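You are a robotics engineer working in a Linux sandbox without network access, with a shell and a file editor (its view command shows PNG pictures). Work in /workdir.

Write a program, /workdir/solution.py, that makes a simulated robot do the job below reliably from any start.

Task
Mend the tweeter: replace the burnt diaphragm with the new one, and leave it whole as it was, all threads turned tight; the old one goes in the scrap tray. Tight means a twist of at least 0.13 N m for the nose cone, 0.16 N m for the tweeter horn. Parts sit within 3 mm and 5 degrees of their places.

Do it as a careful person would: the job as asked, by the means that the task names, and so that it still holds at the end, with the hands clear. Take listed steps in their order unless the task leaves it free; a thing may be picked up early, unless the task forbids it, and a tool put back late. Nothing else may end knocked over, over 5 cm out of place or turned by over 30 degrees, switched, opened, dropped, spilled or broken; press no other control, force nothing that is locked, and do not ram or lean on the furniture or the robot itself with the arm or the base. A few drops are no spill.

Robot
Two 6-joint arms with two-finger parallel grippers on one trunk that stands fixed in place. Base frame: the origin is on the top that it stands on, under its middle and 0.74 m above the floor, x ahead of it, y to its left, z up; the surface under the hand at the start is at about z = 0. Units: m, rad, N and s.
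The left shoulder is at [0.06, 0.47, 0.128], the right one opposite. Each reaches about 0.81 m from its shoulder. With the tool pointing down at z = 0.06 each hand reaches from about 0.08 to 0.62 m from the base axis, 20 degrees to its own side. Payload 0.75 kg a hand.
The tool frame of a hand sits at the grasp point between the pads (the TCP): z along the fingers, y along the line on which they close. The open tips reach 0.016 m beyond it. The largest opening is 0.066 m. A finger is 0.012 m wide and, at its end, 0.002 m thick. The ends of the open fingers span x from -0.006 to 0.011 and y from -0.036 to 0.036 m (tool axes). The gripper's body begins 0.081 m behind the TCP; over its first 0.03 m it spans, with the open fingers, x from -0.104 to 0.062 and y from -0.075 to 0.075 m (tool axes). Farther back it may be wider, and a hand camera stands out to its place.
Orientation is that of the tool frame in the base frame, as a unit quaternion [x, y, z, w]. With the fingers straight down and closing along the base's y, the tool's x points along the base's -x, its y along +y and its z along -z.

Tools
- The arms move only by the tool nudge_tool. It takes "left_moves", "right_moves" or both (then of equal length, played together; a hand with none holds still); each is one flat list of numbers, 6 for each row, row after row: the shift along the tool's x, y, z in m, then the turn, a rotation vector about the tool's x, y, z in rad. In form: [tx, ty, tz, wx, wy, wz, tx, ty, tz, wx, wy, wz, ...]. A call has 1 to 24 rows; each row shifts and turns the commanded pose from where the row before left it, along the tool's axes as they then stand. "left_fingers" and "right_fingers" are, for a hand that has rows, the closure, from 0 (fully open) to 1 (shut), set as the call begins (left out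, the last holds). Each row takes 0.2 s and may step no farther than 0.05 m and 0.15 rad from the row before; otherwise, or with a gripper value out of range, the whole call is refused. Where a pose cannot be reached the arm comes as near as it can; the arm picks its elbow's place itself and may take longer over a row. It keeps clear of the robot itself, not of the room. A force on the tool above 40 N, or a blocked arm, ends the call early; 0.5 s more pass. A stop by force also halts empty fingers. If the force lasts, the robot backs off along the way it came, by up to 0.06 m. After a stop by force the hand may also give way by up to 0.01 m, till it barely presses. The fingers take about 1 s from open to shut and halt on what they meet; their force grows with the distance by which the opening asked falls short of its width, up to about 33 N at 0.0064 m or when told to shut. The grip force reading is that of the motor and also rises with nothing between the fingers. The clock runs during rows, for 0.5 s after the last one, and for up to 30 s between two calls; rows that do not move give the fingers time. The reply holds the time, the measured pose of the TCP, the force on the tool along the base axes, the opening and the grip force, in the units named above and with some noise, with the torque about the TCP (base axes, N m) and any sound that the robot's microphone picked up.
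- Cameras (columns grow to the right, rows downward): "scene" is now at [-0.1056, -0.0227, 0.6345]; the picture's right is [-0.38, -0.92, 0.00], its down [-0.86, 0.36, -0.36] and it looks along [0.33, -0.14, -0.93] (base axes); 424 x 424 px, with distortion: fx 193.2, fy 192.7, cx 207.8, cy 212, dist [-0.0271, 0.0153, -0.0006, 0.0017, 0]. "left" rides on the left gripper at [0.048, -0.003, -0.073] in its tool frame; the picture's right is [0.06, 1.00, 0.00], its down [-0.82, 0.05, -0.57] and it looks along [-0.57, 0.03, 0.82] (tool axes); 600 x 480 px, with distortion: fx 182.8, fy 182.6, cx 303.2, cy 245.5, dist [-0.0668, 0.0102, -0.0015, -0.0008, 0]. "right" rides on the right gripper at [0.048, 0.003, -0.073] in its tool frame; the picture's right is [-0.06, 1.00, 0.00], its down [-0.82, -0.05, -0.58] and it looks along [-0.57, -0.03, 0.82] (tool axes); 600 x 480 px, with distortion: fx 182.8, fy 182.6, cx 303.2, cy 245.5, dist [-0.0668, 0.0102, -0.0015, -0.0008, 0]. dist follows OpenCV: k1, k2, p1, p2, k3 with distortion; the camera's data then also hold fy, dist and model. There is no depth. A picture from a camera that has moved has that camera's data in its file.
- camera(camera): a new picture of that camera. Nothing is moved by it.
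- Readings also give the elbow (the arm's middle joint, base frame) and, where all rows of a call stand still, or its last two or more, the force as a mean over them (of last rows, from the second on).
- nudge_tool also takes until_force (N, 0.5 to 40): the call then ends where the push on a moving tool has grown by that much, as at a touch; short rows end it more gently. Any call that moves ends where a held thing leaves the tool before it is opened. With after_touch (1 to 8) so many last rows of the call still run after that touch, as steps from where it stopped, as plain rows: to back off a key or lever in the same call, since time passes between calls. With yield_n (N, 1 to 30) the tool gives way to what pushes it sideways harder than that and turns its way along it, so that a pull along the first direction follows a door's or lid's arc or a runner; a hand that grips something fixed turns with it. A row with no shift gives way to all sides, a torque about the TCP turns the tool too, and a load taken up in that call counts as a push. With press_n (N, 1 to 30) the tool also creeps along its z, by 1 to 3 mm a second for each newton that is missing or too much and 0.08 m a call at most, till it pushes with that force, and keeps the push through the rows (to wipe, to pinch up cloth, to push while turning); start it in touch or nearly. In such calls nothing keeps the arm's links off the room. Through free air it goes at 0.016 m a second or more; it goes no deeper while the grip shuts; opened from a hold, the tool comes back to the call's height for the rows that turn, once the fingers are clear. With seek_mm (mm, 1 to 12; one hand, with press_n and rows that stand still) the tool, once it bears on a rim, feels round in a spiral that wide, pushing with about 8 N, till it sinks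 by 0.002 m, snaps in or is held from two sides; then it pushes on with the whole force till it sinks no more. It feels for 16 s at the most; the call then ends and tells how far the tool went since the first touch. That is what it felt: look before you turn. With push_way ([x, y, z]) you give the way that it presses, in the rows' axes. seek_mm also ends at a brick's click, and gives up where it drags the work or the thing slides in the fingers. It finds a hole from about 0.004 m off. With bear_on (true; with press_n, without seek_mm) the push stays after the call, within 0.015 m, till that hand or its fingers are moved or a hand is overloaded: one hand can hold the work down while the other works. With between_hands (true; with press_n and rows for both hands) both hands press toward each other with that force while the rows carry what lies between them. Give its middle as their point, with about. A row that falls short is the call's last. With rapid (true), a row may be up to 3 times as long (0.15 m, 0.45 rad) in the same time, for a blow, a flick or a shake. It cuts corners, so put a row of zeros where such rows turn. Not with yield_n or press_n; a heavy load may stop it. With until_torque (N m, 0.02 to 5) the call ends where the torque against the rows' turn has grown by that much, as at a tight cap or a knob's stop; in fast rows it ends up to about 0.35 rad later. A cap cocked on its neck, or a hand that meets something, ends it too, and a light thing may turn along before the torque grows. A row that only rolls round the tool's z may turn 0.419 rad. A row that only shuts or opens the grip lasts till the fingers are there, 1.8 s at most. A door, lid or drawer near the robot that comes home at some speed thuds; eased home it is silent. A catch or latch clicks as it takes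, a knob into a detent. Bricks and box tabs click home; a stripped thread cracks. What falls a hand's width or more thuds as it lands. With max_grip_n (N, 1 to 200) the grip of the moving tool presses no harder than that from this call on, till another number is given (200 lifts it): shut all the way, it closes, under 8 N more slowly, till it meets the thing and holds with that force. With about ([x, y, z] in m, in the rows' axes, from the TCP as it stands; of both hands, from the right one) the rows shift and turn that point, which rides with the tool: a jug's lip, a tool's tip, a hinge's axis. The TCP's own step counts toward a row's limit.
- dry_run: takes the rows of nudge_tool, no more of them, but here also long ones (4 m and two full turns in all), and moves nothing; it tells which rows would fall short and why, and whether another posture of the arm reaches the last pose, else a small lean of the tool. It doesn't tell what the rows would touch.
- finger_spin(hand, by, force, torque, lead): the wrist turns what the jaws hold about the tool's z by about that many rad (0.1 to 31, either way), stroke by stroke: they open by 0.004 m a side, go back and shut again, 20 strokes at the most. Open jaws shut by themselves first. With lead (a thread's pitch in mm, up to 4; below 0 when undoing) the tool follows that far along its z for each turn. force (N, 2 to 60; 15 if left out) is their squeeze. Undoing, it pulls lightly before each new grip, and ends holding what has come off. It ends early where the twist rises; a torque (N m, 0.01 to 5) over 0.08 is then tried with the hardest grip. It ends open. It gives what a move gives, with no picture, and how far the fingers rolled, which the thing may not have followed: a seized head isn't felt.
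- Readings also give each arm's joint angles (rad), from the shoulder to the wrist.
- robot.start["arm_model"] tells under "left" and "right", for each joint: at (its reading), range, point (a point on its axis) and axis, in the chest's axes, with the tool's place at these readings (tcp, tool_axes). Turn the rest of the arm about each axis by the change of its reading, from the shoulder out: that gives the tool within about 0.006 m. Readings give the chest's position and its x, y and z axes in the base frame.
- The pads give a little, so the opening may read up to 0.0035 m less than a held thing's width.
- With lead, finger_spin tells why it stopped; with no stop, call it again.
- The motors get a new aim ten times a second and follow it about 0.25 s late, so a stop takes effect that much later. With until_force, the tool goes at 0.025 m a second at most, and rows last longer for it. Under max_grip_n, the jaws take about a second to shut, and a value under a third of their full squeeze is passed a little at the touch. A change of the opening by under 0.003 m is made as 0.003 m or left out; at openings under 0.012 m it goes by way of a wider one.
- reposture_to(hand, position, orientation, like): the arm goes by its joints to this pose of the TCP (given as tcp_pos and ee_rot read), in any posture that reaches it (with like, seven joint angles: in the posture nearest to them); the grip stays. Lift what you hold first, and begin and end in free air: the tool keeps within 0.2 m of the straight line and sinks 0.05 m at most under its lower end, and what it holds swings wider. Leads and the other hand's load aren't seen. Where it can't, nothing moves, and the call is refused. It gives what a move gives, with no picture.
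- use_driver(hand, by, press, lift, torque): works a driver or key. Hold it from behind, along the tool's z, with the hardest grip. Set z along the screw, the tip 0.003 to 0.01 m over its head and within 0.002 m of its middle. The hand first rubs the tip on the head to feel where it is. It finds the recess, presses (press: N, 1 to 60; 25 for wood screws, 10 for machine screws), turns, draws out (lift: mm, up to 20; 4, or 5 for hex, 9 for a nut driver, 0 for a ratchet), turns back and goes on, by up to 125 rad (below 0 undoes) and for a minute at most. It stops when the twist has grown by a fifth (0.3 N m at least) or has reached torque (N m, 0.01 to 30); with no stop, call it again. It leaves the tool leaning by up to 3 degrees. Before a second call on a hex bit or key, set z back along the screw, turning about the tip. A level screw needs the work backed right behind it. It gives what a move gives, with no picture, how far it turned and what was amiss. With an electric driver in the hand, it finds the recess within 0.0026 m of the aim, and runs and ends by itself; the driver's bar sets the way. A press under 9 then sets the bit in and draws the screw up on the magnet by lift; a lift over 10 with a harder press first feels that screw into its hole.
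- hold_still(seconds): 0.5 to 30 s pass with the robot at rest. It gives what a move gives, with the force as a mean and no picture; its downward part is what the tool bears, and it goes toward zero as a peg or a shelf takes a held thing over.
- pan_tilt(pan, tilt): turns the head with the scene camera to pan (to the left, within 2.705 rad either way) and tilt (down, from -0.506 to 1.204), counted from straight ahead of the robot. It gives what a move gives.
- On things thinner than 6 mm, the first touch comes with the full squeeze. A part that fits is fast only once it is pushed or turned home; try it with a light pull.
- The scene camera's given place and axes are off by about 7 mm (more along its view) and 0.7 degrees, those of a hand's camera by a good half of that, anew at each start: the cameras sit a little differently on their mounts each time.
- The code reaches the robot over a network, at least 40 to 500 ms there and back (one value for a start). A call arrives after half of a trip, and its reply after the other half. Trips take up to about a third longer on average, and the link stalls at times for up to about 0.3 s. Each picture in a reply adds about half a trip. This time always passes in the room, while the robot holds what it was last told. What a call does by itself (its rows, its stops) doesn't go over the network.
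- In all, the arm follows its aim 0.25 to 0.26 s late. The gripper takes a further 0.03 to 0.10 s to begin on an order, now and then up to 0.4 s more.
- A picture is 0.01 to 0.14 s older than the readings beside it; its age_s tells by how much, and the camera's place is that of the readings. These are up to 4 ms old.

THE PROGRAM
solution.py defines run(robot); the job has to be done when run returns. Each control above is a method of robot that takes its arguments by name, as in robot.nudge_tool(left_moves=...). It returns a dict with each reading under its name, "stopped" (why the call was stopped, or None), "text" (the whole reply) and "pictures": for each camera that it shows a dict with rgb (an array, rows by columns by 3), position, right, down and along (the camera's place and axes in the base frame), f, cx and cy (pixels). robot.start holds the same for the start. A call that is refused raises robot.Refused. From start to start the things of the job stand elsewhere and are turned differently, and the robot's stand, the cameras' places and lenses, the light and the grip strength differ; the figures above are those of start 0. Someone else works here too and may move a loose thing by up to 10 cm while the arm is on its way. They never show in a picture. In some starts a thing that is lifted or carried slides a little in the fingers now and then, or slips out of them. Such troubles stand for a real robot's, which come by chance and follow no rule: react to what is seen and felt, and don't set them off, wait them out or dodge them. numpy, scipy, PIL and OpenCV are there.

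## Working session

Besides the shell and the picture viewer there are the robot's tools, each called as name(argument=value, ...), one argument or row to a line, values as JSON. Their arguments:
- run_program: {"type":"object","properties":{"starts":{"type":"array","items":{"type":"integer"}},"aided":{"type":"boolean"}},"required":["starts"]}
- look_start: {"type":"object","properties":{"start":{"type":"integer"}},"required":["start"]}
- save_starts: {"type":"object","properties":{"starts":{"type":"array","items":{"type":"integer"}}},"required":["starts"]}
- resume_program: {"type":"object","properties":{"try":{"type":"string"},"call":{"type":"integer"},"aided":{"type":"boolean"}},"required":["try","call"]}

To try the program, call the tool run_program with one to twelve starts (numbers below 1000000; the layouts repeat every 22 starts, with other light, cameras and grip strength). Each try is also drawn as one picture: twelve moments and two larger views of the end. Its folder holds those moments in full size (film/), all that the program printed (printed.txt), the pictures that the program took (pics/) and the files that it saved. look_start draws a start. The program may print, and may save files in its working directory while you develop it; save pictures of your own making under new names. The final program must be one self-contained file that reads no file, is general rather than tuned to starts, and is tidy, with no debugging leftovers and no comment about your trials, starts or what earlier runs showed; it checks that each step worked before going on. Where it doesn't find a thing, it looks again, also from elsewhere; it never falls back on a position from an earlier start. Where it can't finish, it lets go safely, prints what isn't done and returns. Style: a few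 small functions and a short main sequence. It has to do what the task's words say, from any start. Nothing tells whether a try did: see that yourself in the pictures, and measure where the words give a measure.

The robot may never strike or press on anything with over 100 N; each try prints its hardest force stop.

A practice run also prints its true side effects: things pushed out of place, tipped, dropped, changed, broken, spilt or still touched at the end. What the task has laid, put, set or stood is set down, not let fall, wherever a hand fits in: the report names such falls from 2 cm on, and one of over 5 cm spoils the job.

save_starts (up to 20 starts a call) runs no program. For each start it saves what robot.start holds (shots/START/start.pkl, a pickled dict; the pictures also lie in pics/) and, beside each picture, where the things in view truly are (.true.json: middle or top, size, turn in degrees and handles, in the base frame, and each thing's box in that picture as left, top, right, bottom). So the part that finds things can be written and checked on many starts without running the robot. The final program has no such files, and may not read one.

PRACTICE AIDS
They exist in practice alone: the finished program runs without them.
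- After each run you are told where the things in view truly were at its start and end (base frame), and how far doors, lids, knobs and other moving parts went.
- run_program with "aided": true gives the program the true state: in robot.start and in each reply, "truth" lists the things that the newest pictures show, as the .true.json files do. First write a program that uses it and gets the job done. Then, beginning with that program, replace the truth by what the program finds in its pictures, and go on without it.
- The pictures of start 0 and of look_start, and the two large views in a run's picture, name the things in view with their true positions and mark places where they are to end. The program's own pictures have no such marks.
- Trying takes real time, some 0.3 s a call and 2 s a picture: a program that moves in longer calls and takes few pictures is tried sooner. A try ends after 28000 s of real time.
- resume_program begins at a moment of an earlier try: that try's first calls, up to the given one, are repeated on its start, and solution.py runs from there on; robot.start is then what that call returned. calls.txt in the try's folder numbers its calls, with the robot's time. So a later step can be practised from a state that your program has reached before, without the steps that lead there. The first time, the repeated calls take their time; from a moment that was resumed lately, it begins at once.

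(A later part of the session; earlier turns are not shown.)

View /workdir/pics/m1.png

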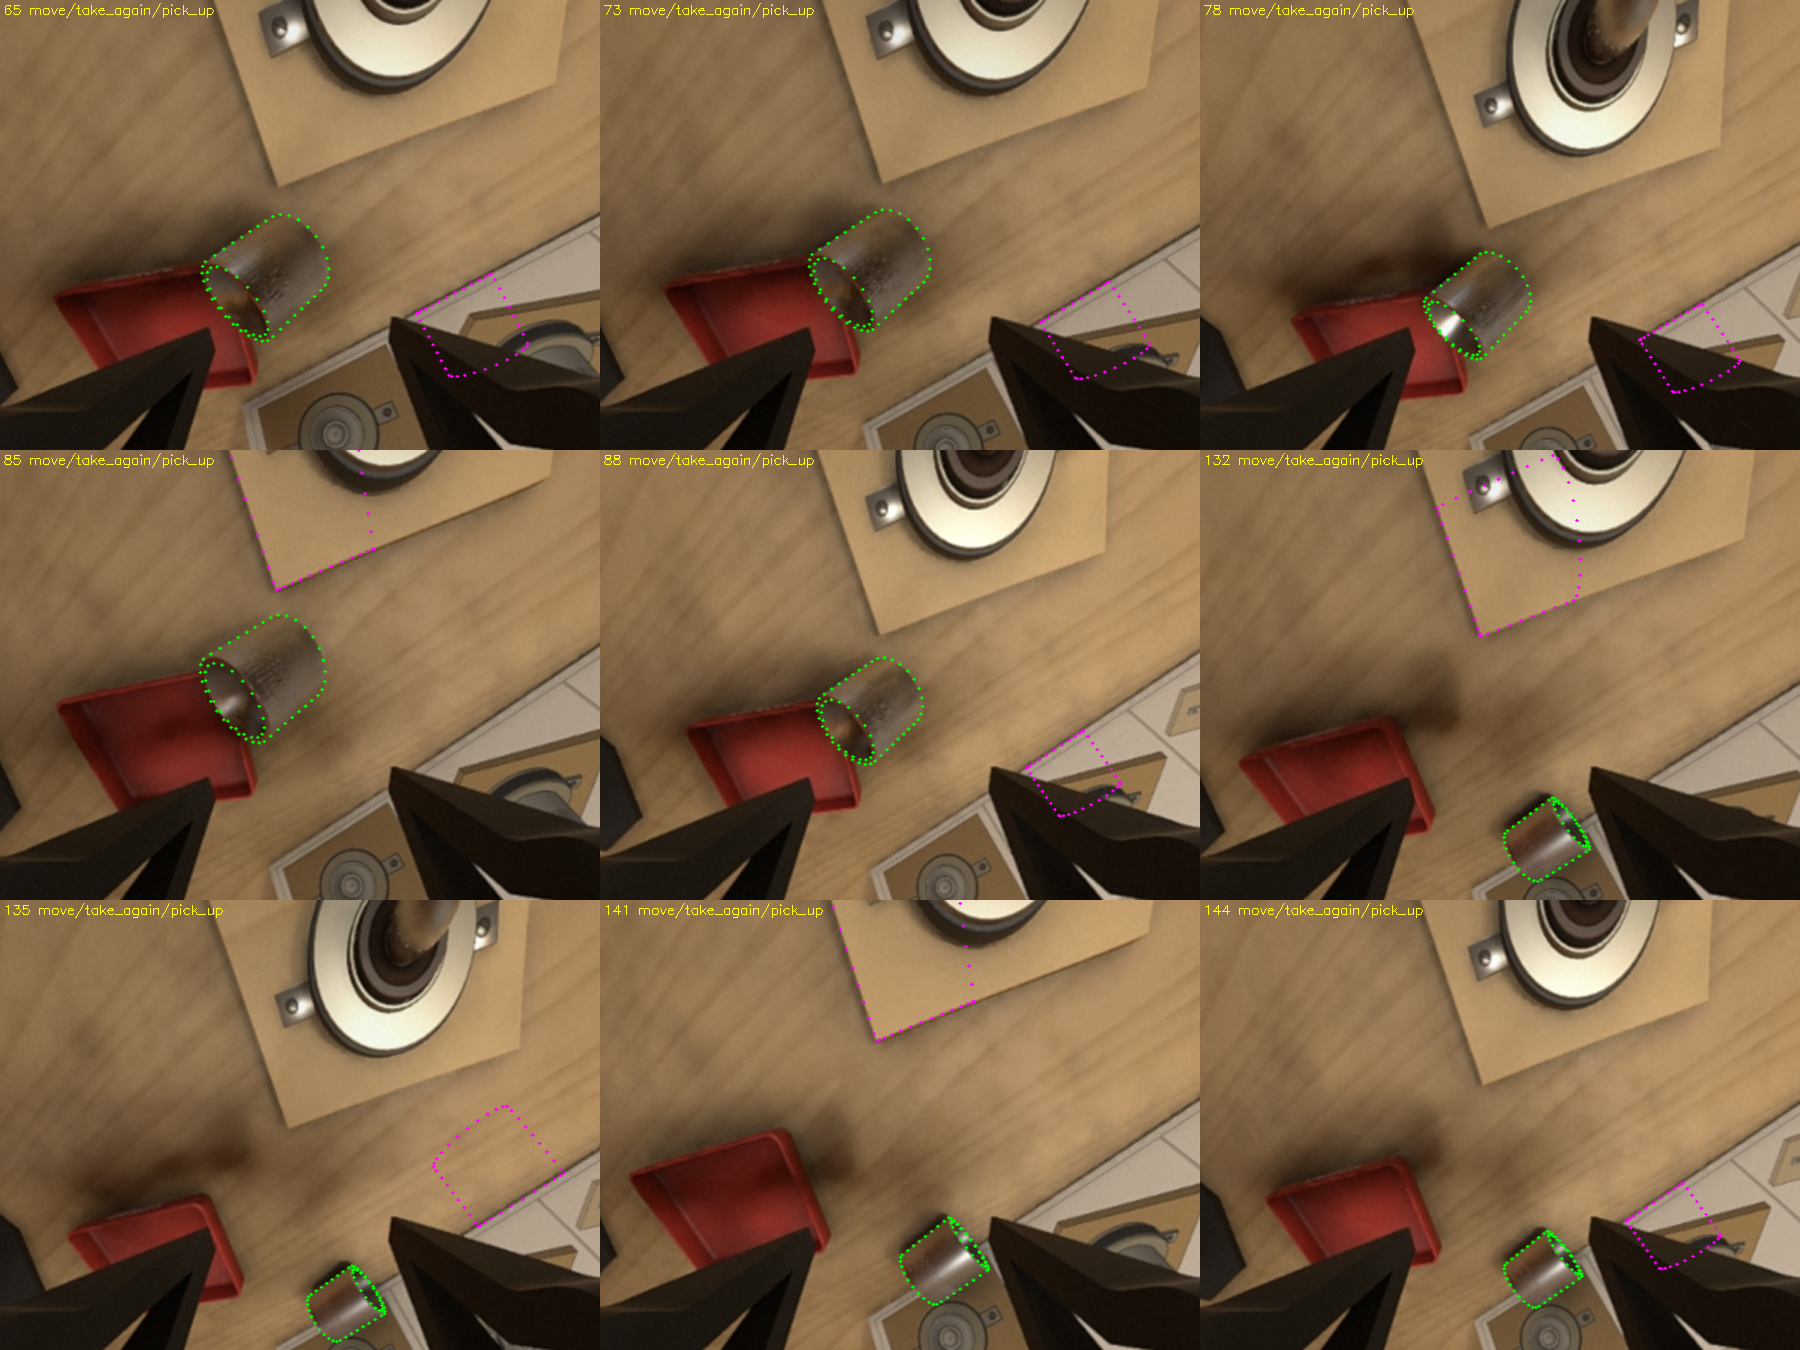

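```bash
cd /workdir; ls dev; wc -l dev/p1.py dev/p2.py dev/p3.py; cat dev/p1.py
```

```text
V.pkl
arm.py
arm2.py
b2.py
build.py
c1.py
c2.py
c3.py
c4.py
c5.py
c6.py
c7.py
c8.py
c9.py
core.py
e1.py
e10.py
e11.py
e12.py
e2.py
e22.py
e3.py
e30.py
e4.py
e5.py
e6.py
e7.py
e8.py
e9.py
ev.py
f1.py
g1.py
g2.py
g3.py
h2.py
harness.py
lib0.py
loose.pkl
mont.py
mv.py
off.py
old022
old024
p1.py
p2.py
p3.py
r.py
s1.py
s2.py
sd.py
show.py
sl.py
sub.py
t1.py
t10.py
t11.py
t2.py
t3.py
t4.py
t5.py
t6.py
t7.py
t8.py
t9.py
tp.py
tr.py
v.py
vis0.py
x1.py
x2.py
zoom.py
  234 dev/p1.py
  258 dev/p2.py
  397 dev/p3.py
  889 total
"""Mend the tweeter: take it apart, scrap the burnt diaphragm, fit the new one and screw the rest back on."""
from collections import namedtuple
from contextlib import suppress
from functools import partial
from itertools import repeat

import cv2
import numpy as np
from scipy.spatial.transform import Rotation


class Trouble(Exception):
    """A step did not work."""


# ---- Poses (4 x 4 matrices)

UP = np.array([0, 0, 1.])


def pose(turn, place):
    T = np.eye(4)
    T[:3, :3], T[:3, 3] = turn, place
    return T


def rot(vector):
    return Rotation.from_rotvec(vector).as_matrix()


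def inv(T):
    return pose(T[:3, :3].T, -T[:3, :3].T @ T[:3, 3])


def apply(T, points):
    return np.asarray(points) @ T[:3, :3].T + T[:3, 3]


def moved(T, step):
    return pose(rot(step[3:]) @ T[:3, :3], T[:3, 3] + step[:3])


def gap(A, B):
    """The step that moves pose A to pose B."""
    return np.r_[(B - A)[:3, 3], Rotation.from_matrix(B[:3, :3] @ A[:3, :3].T).as_rotvec()]


def upright(place, yaw=0.):
    return pose(rot(yaw * UP), place)


def down(place, yaw=0.):
    """A tool pose with the fingers straight down."""
    return upright(place, yaw) @ np.diag([-1., 1, -1, 1])


def grid(centre, reach, step):
    x, y = np.meshgrid(*(np.arange(-r, r + step / 2, step) for r in reach * np.ones(2)))
    return centre + np.c_[x.ravel(), y.ravel(), np.zeros(x.size)]


# ---- Edge models. A model gives, for an eye at some place in the thing's frame, short pieces of
# edge (five points each) and for each the change of colour from inside to outside; ANY takes all.

ANY = np.zeros(3)
LIGHTER = np.ones(3) / 1.8
BLUER = np.array([-1.2, 0, 1.2])
REDDER = np.array([1., -.5, -.5])
YELLOWER = np.array([1., 1, -2])


def pieces(points, count, change):
    along = np.r_[0, np.cumsum(np.linalg.norm(np.diff(points, axis=0), axis=1))]
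    at = (np.arange(5 * count) + .5) / (5 * count) * along[-1]
    edges = np.stack([np.interp(at, along, c) for c in np.transpose(points)], -1)
    return edges.reshape(count, 5, 3), np.tile(change, (count, 1))


def joined(*sets):
    return tuple(np.vstack(s) for s in zip(*sets))


def circle(radius, z):
    a = np.linspace(0, 2 * np.pi, 91)
    return np.c_[radius * np.cos(a), radius * np.sin(a), np.full(91, z)]


def ring(radius, z, count, change):
    return pieces(circle(radius, z), count, change)


def oblong(a, b, z, count, change):
    corners = np.array([[a, b, z], [-a, b, z], [-a, -b, z], [a, -b, z], [a, b, z]])
    return joined(*(pieces(corners[i:i + 2], count, change) for i in range(4)))


def outline(profile, eye, count, change):
    """The silhouette of a convex turned body whose profile is a list of (radius, height)."""
    points = np.vstack([circle(*p) for p in profile])
    rays = Rotation.align_vectors([-UP], [points.mean(0) - eye])[0].apply(points - eye)
    hull = cv2.convexHull(np.float32(rays[:, :2] / -rays[:, 2:]), returnPoints=False).ravel()
    return pieces(points[np.r_[hull, hull[0]]], count, change)


def tweeter_model(eye):
    edges, change = oblong(.08, .0625, .0125, 12, ANY)
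    hidden = np.zeros(len(edges), bool)
    for radius, z in [(.046, z) for z in (.02, .03, .04)] + [(.031, z) for z in np.arange(.045, .1, .009)]:
        sight = edges[:, 2] + (eye - edges[:, 2]) * (z - .0125) / (eye[2] - .0125)
        hidden |= np.linalg.norm(sight[:, :2], axis=1) < radius
    rim, shade = joined(ring(.0426, .034, 36, LIGHTER), ring(.04, .0358, 36, -LIGHTER))
    seen = rim[:, 2, :2] @ eye[:2] < .00213
    return joined((edges[~hidden], change[~hidden]), (rim[seen], shade[seen]))


def far_tweeter_model(eye):
    edges, change = ring(.041, .036, 24, -(LIGHTER + BLUER) / 4)
    near = edges[:, 2, :2] @ eye[:2] > -.004
    return joined(ring(.023, .094, 24, LIGHTER / 6), (edges[near], change[near]))


def far_diaphragm_model(eye):
    return ring(.021, .02, 20, -BLUER / 3)


def tray_model(eye):
    return oblong(.0635, .0485, .028, 7, -REDDER)


def finger_model(width):
    y, z = width / 2, .0155
    near, far, corner = np.array([[.0079, y + .0002, z], [-.0019, y + .0002, z], [.0079, y + .0016, z]])
    edges, change = joined(pieces(corner + np.outer([.03, .0015], [.204, .421, -1]), 6, LIGHTER / 2),
                           pieces(near + np.outer([.15, .85], far - near), 3, LIGHTER / 2),
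                           pieces(far + np.outer([.0016, .04], [-.3535, .094, -1]), 8, LIGHTER / 2))
    return joined((edges, change), ((edges * [1, -1, 1])[:, ::-1], change))


# ---- Seeing

def strength(step, change):
    """How well, from 0 up, the colour steps across some edges match the expected changes."""
    light = step.mean(-1)
    either = 5 * np.hypot(light, 1.5 * np.linalg.norm(step - light[..., None], axis=-1))
    return np.where(change.any(-1), np.maximum((step * change).sum(-1), 0), either)


def normals(uv):
    along = uv[..., -1, :] - uv[..., 0, :]
    return along[..., ::-1] * [-1, 1] / (np.linalg.norm(along, axis=-1, keepdims=True) + 1e-9)


class Picture:
    def __init__(self, data):
        self.data = data
        self.image = cv2.GaussianBlur(np.sqrt(np.float32(data['rgb']) + 4), (0, 0), .7)
        axes = Rotation.from_matrix(np.transpose([data['right'], data['down'], data['along']]))
        self.camera = pose(axes.as_matrix(), data['position'])
        self.clear = np.zeros(self.image.shape[:2], np.uint8)
        self.clear[4:-4, 4:-4] = 1

    def project(self, points):
        d, points = self.data, apply(inv(self.camera), points)
        depth = np.maximum(points[..., 2], 1e-3)
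        x, y = points[..., 0] / depth, points[..., 1] / depth
        k1, k2, p1, p2, k3 = d['dist']
        r = np.minimum(x * x + y * y, 9)
        return np.stack([d['f'] * (x * k + 2 * p1 * x * y + p2 * (r + 2 * x * x)) + d['cx'],
                         d['fy'] * (y * k + p1 * (r + 2 * y * y) + 2 * p2 * x * y) + d['cy']], -1)

    def sample(self, uv, image=None):
        image = self.image if image is None else image
        flat = np.float32(uv).reshape(len(uv), -1, 2)
        return cv2.remap(image, flat, None, cv2.INTER_CUBIC).reshape(uv.shape[:-1] + image.shape[2:])

    def hide(self, uv, margin=5):
        hull = cv2.convexHull(np.int32(uv))
        cv2.fillConvexPoly(self.clear, hull, 0)
        cv2.polylines(self.clear, [hull], True, 0, 2 * margin)

    def nearest_edges(self, uv, change, reach):
        """For each piece: the best edge within reach (pixels) across it, its normal and its strength."""
        normal, across = normals(uv), np.arange(-reach - 1, reach + 1.01, .5)
        profile = self.sample(uv[:, :, None] + across[:, None] * normal[:, None, None]).mean(1)
        s, across = strength(profile[:, 2:] - profile[:, :-2], change[:, None]), across[2:-2]
        before, here, after = s[:, :-2], s[:, 1:-1], s[:, 2:]
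        peaks = here * (here >= after) * (here > before)
        best = np.arange(len(s)), np.argmax(peaks * np.exp(-(across / reach) ** 2), 1)
        shift = .25 * (before - after) / np.minimum(before - 2 * here + after, -1e-6)
        offset = np.where(peaks > 0, across + shift, 0)[best]
        return uv[:, 2] + offset[:, None] * normal, normal, np.minimum(peaks[best], 1)

    def fit(self, model, T, spread, pivot=None, reaches=(6, 4, 2, 2)):
        """Move a thing from pose T till its edges lie on the picture's. Spread is the likely shift and turn
        along the axes of the pivot pose. Gives the new pose and the share of its edges that match."""
        pivot = T if pivot is None else pivot
        edges, change = model(apply(inv(T), self.camera[:3, 3]))
        seen = self.sample(self.project(apply(T, edges[:, 2])), self.clear) > 0
        if seen.mean() < .25:
            return T, 0.
        edges, change, x, spread = edges[seen], change[seen], np.zeros(6), np.array(spread)

        def placed(x):
            return pivot @ pose(rot(x[3:]), x[:3]) @ inv(pivot) @ T

        for reach in reaches:
            uv = self.project(apply(placed(x), edges))
            found, normal, weight = self.nearest_edges(uv, change, reach)
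            miss = ((uv[:, 2] - found) * normal).sum(1)
            slope = np.transpose([((self.project(apply(placed(x + d), edges[:, 2])) - uv[:, 2]) * normal).sum(1)
                                  for d in 1e-6 * np.eye(6)]) / 1e-6
            for _ in range(4):
                k = (weight / .4) ** 2 / (1 + (miss / max(.4, reach / 4)) ** 2)
                dx = -np.linalg.solve(slope.T * k @ slope + np.diag(spread ** -2), slope.T @ (k * miss) + x / spread ** 2)
                x, miss = x + dx, miss + slope @ dx
        return placed(x), (weight * np.exp(-(miss / .8) ** 2)).sum() / max(seen.sum(), .6 * len(seen))

    def search(self, model, places, turns=(np.eye(3),), count=4, apart=.008):
        """The poses, among these places and turns, at which a thing matches best."""
        scores = np.zeros((len(turns), len(places)))
        for score, turn in zip(scores, turns):
            edges, change = model(apply(inv(pose(turn, places.mean(0))), self.camera[:3, 3]))
            for some in np.array_split(np.arange(len(places)), len(places) // 2000 + 1):
                uv = self.project(edges[:, 1::2] @ turn.T + places[some, None, None])
                middle, normal = uv.mean(-2), normals(uv)
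                step = (self.sample(middle + normal) - self.sample(middle - normal)) / 2
                score[some] = np.mean(np.tanh(strength(step, change)) * self.sample(middle, self.clear), 1)
        best = []
        for _ in range(count):
            turn, i = np.unravel_index(np.argmax(scores), scores.shape)
            best.append(pose(turns[turn], places[i]))
            scores[:, np.linalg.norm(places - places[i], axis=1) < apart] = -1
        return best
```

```bash
cd /workdir; cat dev/p2.py
```

```text
# ---- The parts

def horn_model(eye):
    return joined(ring(.0275, .054, 28, ANY), ring(.0244, .054, 20, LIGHTER), ring(.0125, .017, 12, ANY))


def cone_model(eye):
    return outline([(.01, 0), (.01, .017), (.0094, .021), (.0078, .0255), (.0053, .029), (.0025, .0312)], eye, 24, ANY)


def bush_model(eye):
    return joined(outline([(.008, 0), (.008, .011)], eye, 20, -YELLOWER), ring(.0035, .011, 10, LIGHTER))


def burnt_model(eye):
    return outline([(.02, 0), (.02, .014)], eye, 32, LIGHTER)


def new_model(eye):
    return joined(ring(.0196, .0135, 24, -BLUER), ring(.01565, .0144, 24, BLUER), ring(.0083, .0142, 16, -BLUER))


# seat: height of its foot on the tweeter; hold: the TCP's height over its foot; squeeze: grip force;
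# pitch, turns, twist: its thread and what counts as tight.
Part = namedtuple('Part', 'name model radius height seat hold squeeze pitch turns twist', defaults=(0, 0, 0))
HORN = Part('horn', horn_model, .028, .054, .04, .042, 200, .0015, 3, .16)
CONE = Part('nose cone', cone_model, .01, .032, .066, .0175, 200, .001, 4, .13)
BUSH = Part('bush', bush_model, .008, .011, .055, .0185, 200)
BURNT = Part('burnt diaphragm', burnt_model, .02, .015, .04, .022, 25)
NEW = Part('new diaphragm', new_model, .02, .015, .04, .022, 25)

BOARD_TOP, COLLAR_TOP, STUD_TOP, CONE_TOP, TRAY_FLOOR = .0155, .046, .074, .098, .004
TRAVEL = .13
ROLL = 2.85
ASIDES = np.array([[0, 0, 0], [0, 0, .06], [0, 0, .12], [0, .04, .04], [0, -.04, .04]])
YAWS = [rot(i * np.pi / 18 * UP) for i in range(18)]


def best(fits):
    return max(fits, key=lambda fit: fit[1])


def heading(T):
    return np.arctan2(-T[0, 1], T[1, 1])


def flat(place, z=0.):
    return np.r_[place[:2], z]


# ---- An arm

class Arm:
    """An arm, with what its camera has told it: how it hangs, where the tweeter is and how a part sits in the hand."""

    def __init__(self, robot, side):
        self.robot, self.side = robot, side
        self.joints = robot.start['arm_model'][side]
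        self.shoulder = flat(self.joints['point'][0])
        self.sag, self.lean = 0., np.zeros(3)
        self.tweeter = self.part = self.grasp = self.left_at = None
        self.mounted = False
        self.take(robot.start)
        self.aim = self.read
        self.mount = inv(self.read) @ Picture(robot.start['pictures'][side]).camera

    def take(self, reply):
        def own(name):
            return reply[f'{self.side}_{name}']
        self.read = pose(Rotation.from_quat(own('ee_rot')).as_matrix(), own('tcp_pos'))
        self.width, self.angles, self.stopped = own('gripper_width'), own('joint angles'), reply['stopped']
        self.push, self.twist = own('contact_force')[2], own('wrist_torque')[2]
        if self.stopped or 'out of reach' in reply['text']:
            self.aim = self.read

    def polar(self, place):
        x, y, _ = place - self.shoulder
        return np.hypot(x, y), np.arctan2(y, x)

    def within(self, place, near, far):
        """The nearest place at such a distance from the shoulder."""
        r = self.polar(place)[0]
        return place + flat(place - self.shoulder) * (np.clip(r, near, far) / r - 1)

    def swing(self, place):
        return rot(self.polar(place)[1] * UP)

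    def error(self, T):
        """The step from a pose as the motors read it to the true one."""
        return np.r_[self.sag * UP, self.swing(T[:3, 3]) @ self.lean]

    @property
    def tool(self):
        return moved(self.read, self.error(self.read))

    @property
    def at(self):
        return self.tool[:3, 3]

    @property
    def foot(self):
        """Where the foot of the held part is, or the TCP of an empty hand."""
        return (self.tool @ self.grasp)[:3, 3] if self.part else self.at

    def over(self, z):
        return flat(self.tweeter[:3, 3], z)

    def facing(self, place):
        """A yaw that turns the hand's long side away from the trunk or the arm's base, whichever is nearer."""
        x, y, _ = min(flat(place), flat(place) - self.shoulder, key=np.linalg.norm)
        return np.arctan2(y, x)

    def goal(self, place, yaw=None):
        """The tool pose, pointing down, that brings the foot to this place."""
        T = down(place, heading(self.tool) if yaw is None else yaw)
        return T @ upright(-self.grasp[:3, 3]) if self.part else T

    def play(self, poses, opening=None, **options):
        if opening is not None:
            options[self.side + '_fingers'] = float(np.clip(1 - opening / .066, 0, 1))
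        for first in range(0, len(poses), 24):
            rows = []
            for T in poses[first:first + 24]:
                rows += gap(np.eye(4), inv(self.aim) @ T).tolist()
                self.aim = T
            self.take(self.robot.nudge_tool(**{self.side + '_moves': rows}, **options))
            if self.part and (self.width < 2 * self.part.radius - .008 or 'left the tool' in str(self.stopped)):
                self.left_at, self.part = self.foot, None
                raise Trouble('it has slipped out of the fingers')
            if self.stopped and 'torque' in self.stopped:
                return
            if self.stopped:
                raise Trouble(self.stopped)

    def line(self, *goals):
        poses = [self.aim]
        for goal in goals:
            start = poses[-1]
            step = gap(start, moved(goal, -self.error(goal)))
            count = int(max(np.linalg.norm(step[:3]) / .03, np.linalg.norm(step[3:]) / .14)) + 1
            poses += [moved(start, step * (i + 1) / count) for i in range(count)]
        return poses[1:]

    def arc(self, start, end):
        """Places that lead round the shoulder: far enough out to spare the elbow, and in front of the leaflet."""
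        count = int(abs(self.polar(start)[1] - self.polar(end)[1]) / .25)
        for r, a in np.linspace(self.polar(start), self.polar(end), count + 2) if count else []:
            r = max(min(r, .17 / max(np.cos(a), .01)), .23)
            yield self.shoulder + [r * np.cos(a), r * np.sin(a), min(start[2], end[2])]

    def travel(self, place, opening=None):
        """Go up, across and down to a place that has room for the arm to sag."""
        start, end = (self.within(flat(p, max(p[2], TRAVEL)), .23, 1) for p in (self.foot, place))
        way = [self.goal(p, self.facing(p)) for p in (*self.arc(start, end), end, place)]
        self.play(self.line(self.goal(start), *way), opening)
        self.settle(place, tries=1)
        if np.linalg.norm(self.foot - place) > .03:
            raise Trouble(f'the {self.side} hand does not get where it has to go')

    def viewpoints(self, guesses, height):
        """Go over one guessed place after another, as near as is easy, and each time a little differently."""
        for aside, place in zip(ASIDES, guesses):
            self.travel(self.within(flat(place, height), .23, .5) + self.swing(place) @ aside)
            yield place

    def settle(self, place, within=.0008, tries=3):
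        """Shake the joints out of their friction at a place, and count what remains as part of the command."""
        for _ in range(tries):
            poses = self.line(self.goal(place))
            shake = [.0005 * (12 - k) * np.r_[np.cos(a), np.sin(a), .7 * np.cos(a + 2.3), 0, 0, 0]
                     for k, a in enumerate(np.arange(12) * np.pi / 2)]
            self.play(poses + [moved(poses[-1], step) for step in shake] + poses[-1:])
            self.aim = self.read
            if np.linalg.norm((self.foot - place) * [1, 1, .6]) < within and np.linalg.norm(self.tool[:2, 2]) < .012:
                break

    def jacobian(self):
        T, axes, points = np.eye(4), [], []
        for j in (0, 1, 3, 4, 5, 6):
            axes.append(T[:3, :3] @ self.joints['axis'][j])
            points.append(apply(T, self.joints['point'][j]))
            turn = rot(axes[-1] * (self.angles[j] - self.joints['at'][j]))
            T = pose(turn, points[-1] - turn @ points[-1]) @ T
        return np.hstack([np.cross(axes, apply(T, self.joints['tcp']) - points), axes]).T

    def glide(self, place):
        """A short, straight move: each joint is first led by as much as its friction holds it back."""
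        J, step = self.jacobian(), gap(self.tool, self.goal(place))
        turn, lead = np.linalg.solve(J, step), np.linalg.solve(J, gap(self.read, self.aim))
        needed = np.sign(turn) * np.maximum([.004, .012, .008, .003, .003, 0], lead * np.sign(turn))
        start = moved(self.read, J @ (lead + np.minimum(abs(turn) / .003, 1) * (needed - lead)))
        count = int(np.linalg.norm(step[:3]) / .004) + 1
        self.play([moved(start, step * i / count) for i in range(count + 1)])

    def stir(self, place, wiggle=0.):
        """Press toward a place in shrinking circles, so that a hole finds its pin."""
        end = self.line(self.goal(place))[-1]
        steps = [np.r_[.007 * (1 - k / 30) * np.r_[np.cos(a), np.sin(a)], .003 * np.cos(a * 5 / 3), 0, 0, wiggle * np.sin(a * 5 / 4)]
                 for k, a in enumerate(np.arange(21) * .4 * np.pi)]
        self.play([moved(end, step) for step in steps] + [end])

    def roll(self, to, pitch=0., step=.4, **options):
        """Turn the last joint to an angle, following a thread of this pitch."""
        by = to - self.angles[6]
        angles = np.linspace(0, by, int(abs(by) / step) + 2)[1:]
        self.play([self.aim @ upright(pitch * a / (2 * np.pi) * UP, a) for a in angles], **options)

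    def grip(self, part, foot):
        """Shut the fingers on a part that stands at this place. Tells whether they hold it."""
        self.play([self.aim], 0, max_grip_n=part.squeeze)
        if not -.005 < self.width - 2 * part.radius < .002:
            return False
        self.part, self.grasp = part, inv(self.tool) @ upright(foot)
        self.grasp[1, 3] = 0
        return True

    def open(self, part):
        if self.part:
            self.left_at, self.part = self.foot, None
        self.play([self.aim] * 4, 2 * part.radius + .016)

    def picture(self, fingers=False):
        pic = Picture(self.robot.camera(camera=self.side)['pictures'][self.side])
        pic.camera = self.tool @ self.mount
        for uv in [] if fingers else np.split(pic.project(apply(self.tool, finger_model(self.width)[0][:, 2])), 2):
            pic.hide(np.vstack([uv, 9 * uv[0] - 8 * uv[5], 9 * uv[-1] - 8 * uv[9]]))
        if self.part:
            body = np.vstack([circle(self.part.radius, z) for z in (0, self.part.height)])
            pic.hide(pic.project(apply(self.tool @ self.grasp, body)))
        return pic

    def fit_mount(self):
        """Find how the camera sits on the hand from the outline of the fingers."""
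        pic, tool = self.picture(fingers=True), self.tool
        pivot = pose(tool[:3, :3], pic.camera[:3, 3])
        seen, share = best(pic.fit(lambda eye: finger_model(self.width), tool @ upright([x, 0, z]), [.008] * 3 + [.006] * 3,
                                   pivot, (12, 6, 3, 2, 2)) for x in (-.005, 0, .005) for z in (-.005, 0, .005))
        if share > .6:
            self.mount, self.mounted = inv(seen) @ pic.camera, True

    def look(self, reach=0.):
        """Measure the hand against the tweeter. Gives the picture if that worked, else None."""
        pic = self.picture()
        if reach:
            guesses = pic.search(tweeter_model, grid(self.over(0), reach, .004), YAWS, 12)
            seen, share = best(pic.fit(tweeter_model, T, [.02] * 3 + [.1] * 3, self.tool, (10, 6, 4, 3, 2, 2)) for T in guesses)
        else:
            seen, share = pic.fit(tweeter_model, self.tweeter, [.002] * 3 + [.012] * 3, self.tool)
        if share < (.55 if reach else .42):
            return None
        hand = inv(seen) @ self.tool
        self.tweeter = upright(flat(self.at), heading(self.read) - heading(hand)) @ upright(-flat(hand[:3, 3]))
        error = gap(self.read, self.tweeter @ hand)
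        self.sag, self.lean = error[2], self.swing(self.at).T @ error[3:]
        pic.camera = self.tool @ self.mount
        return pic
```

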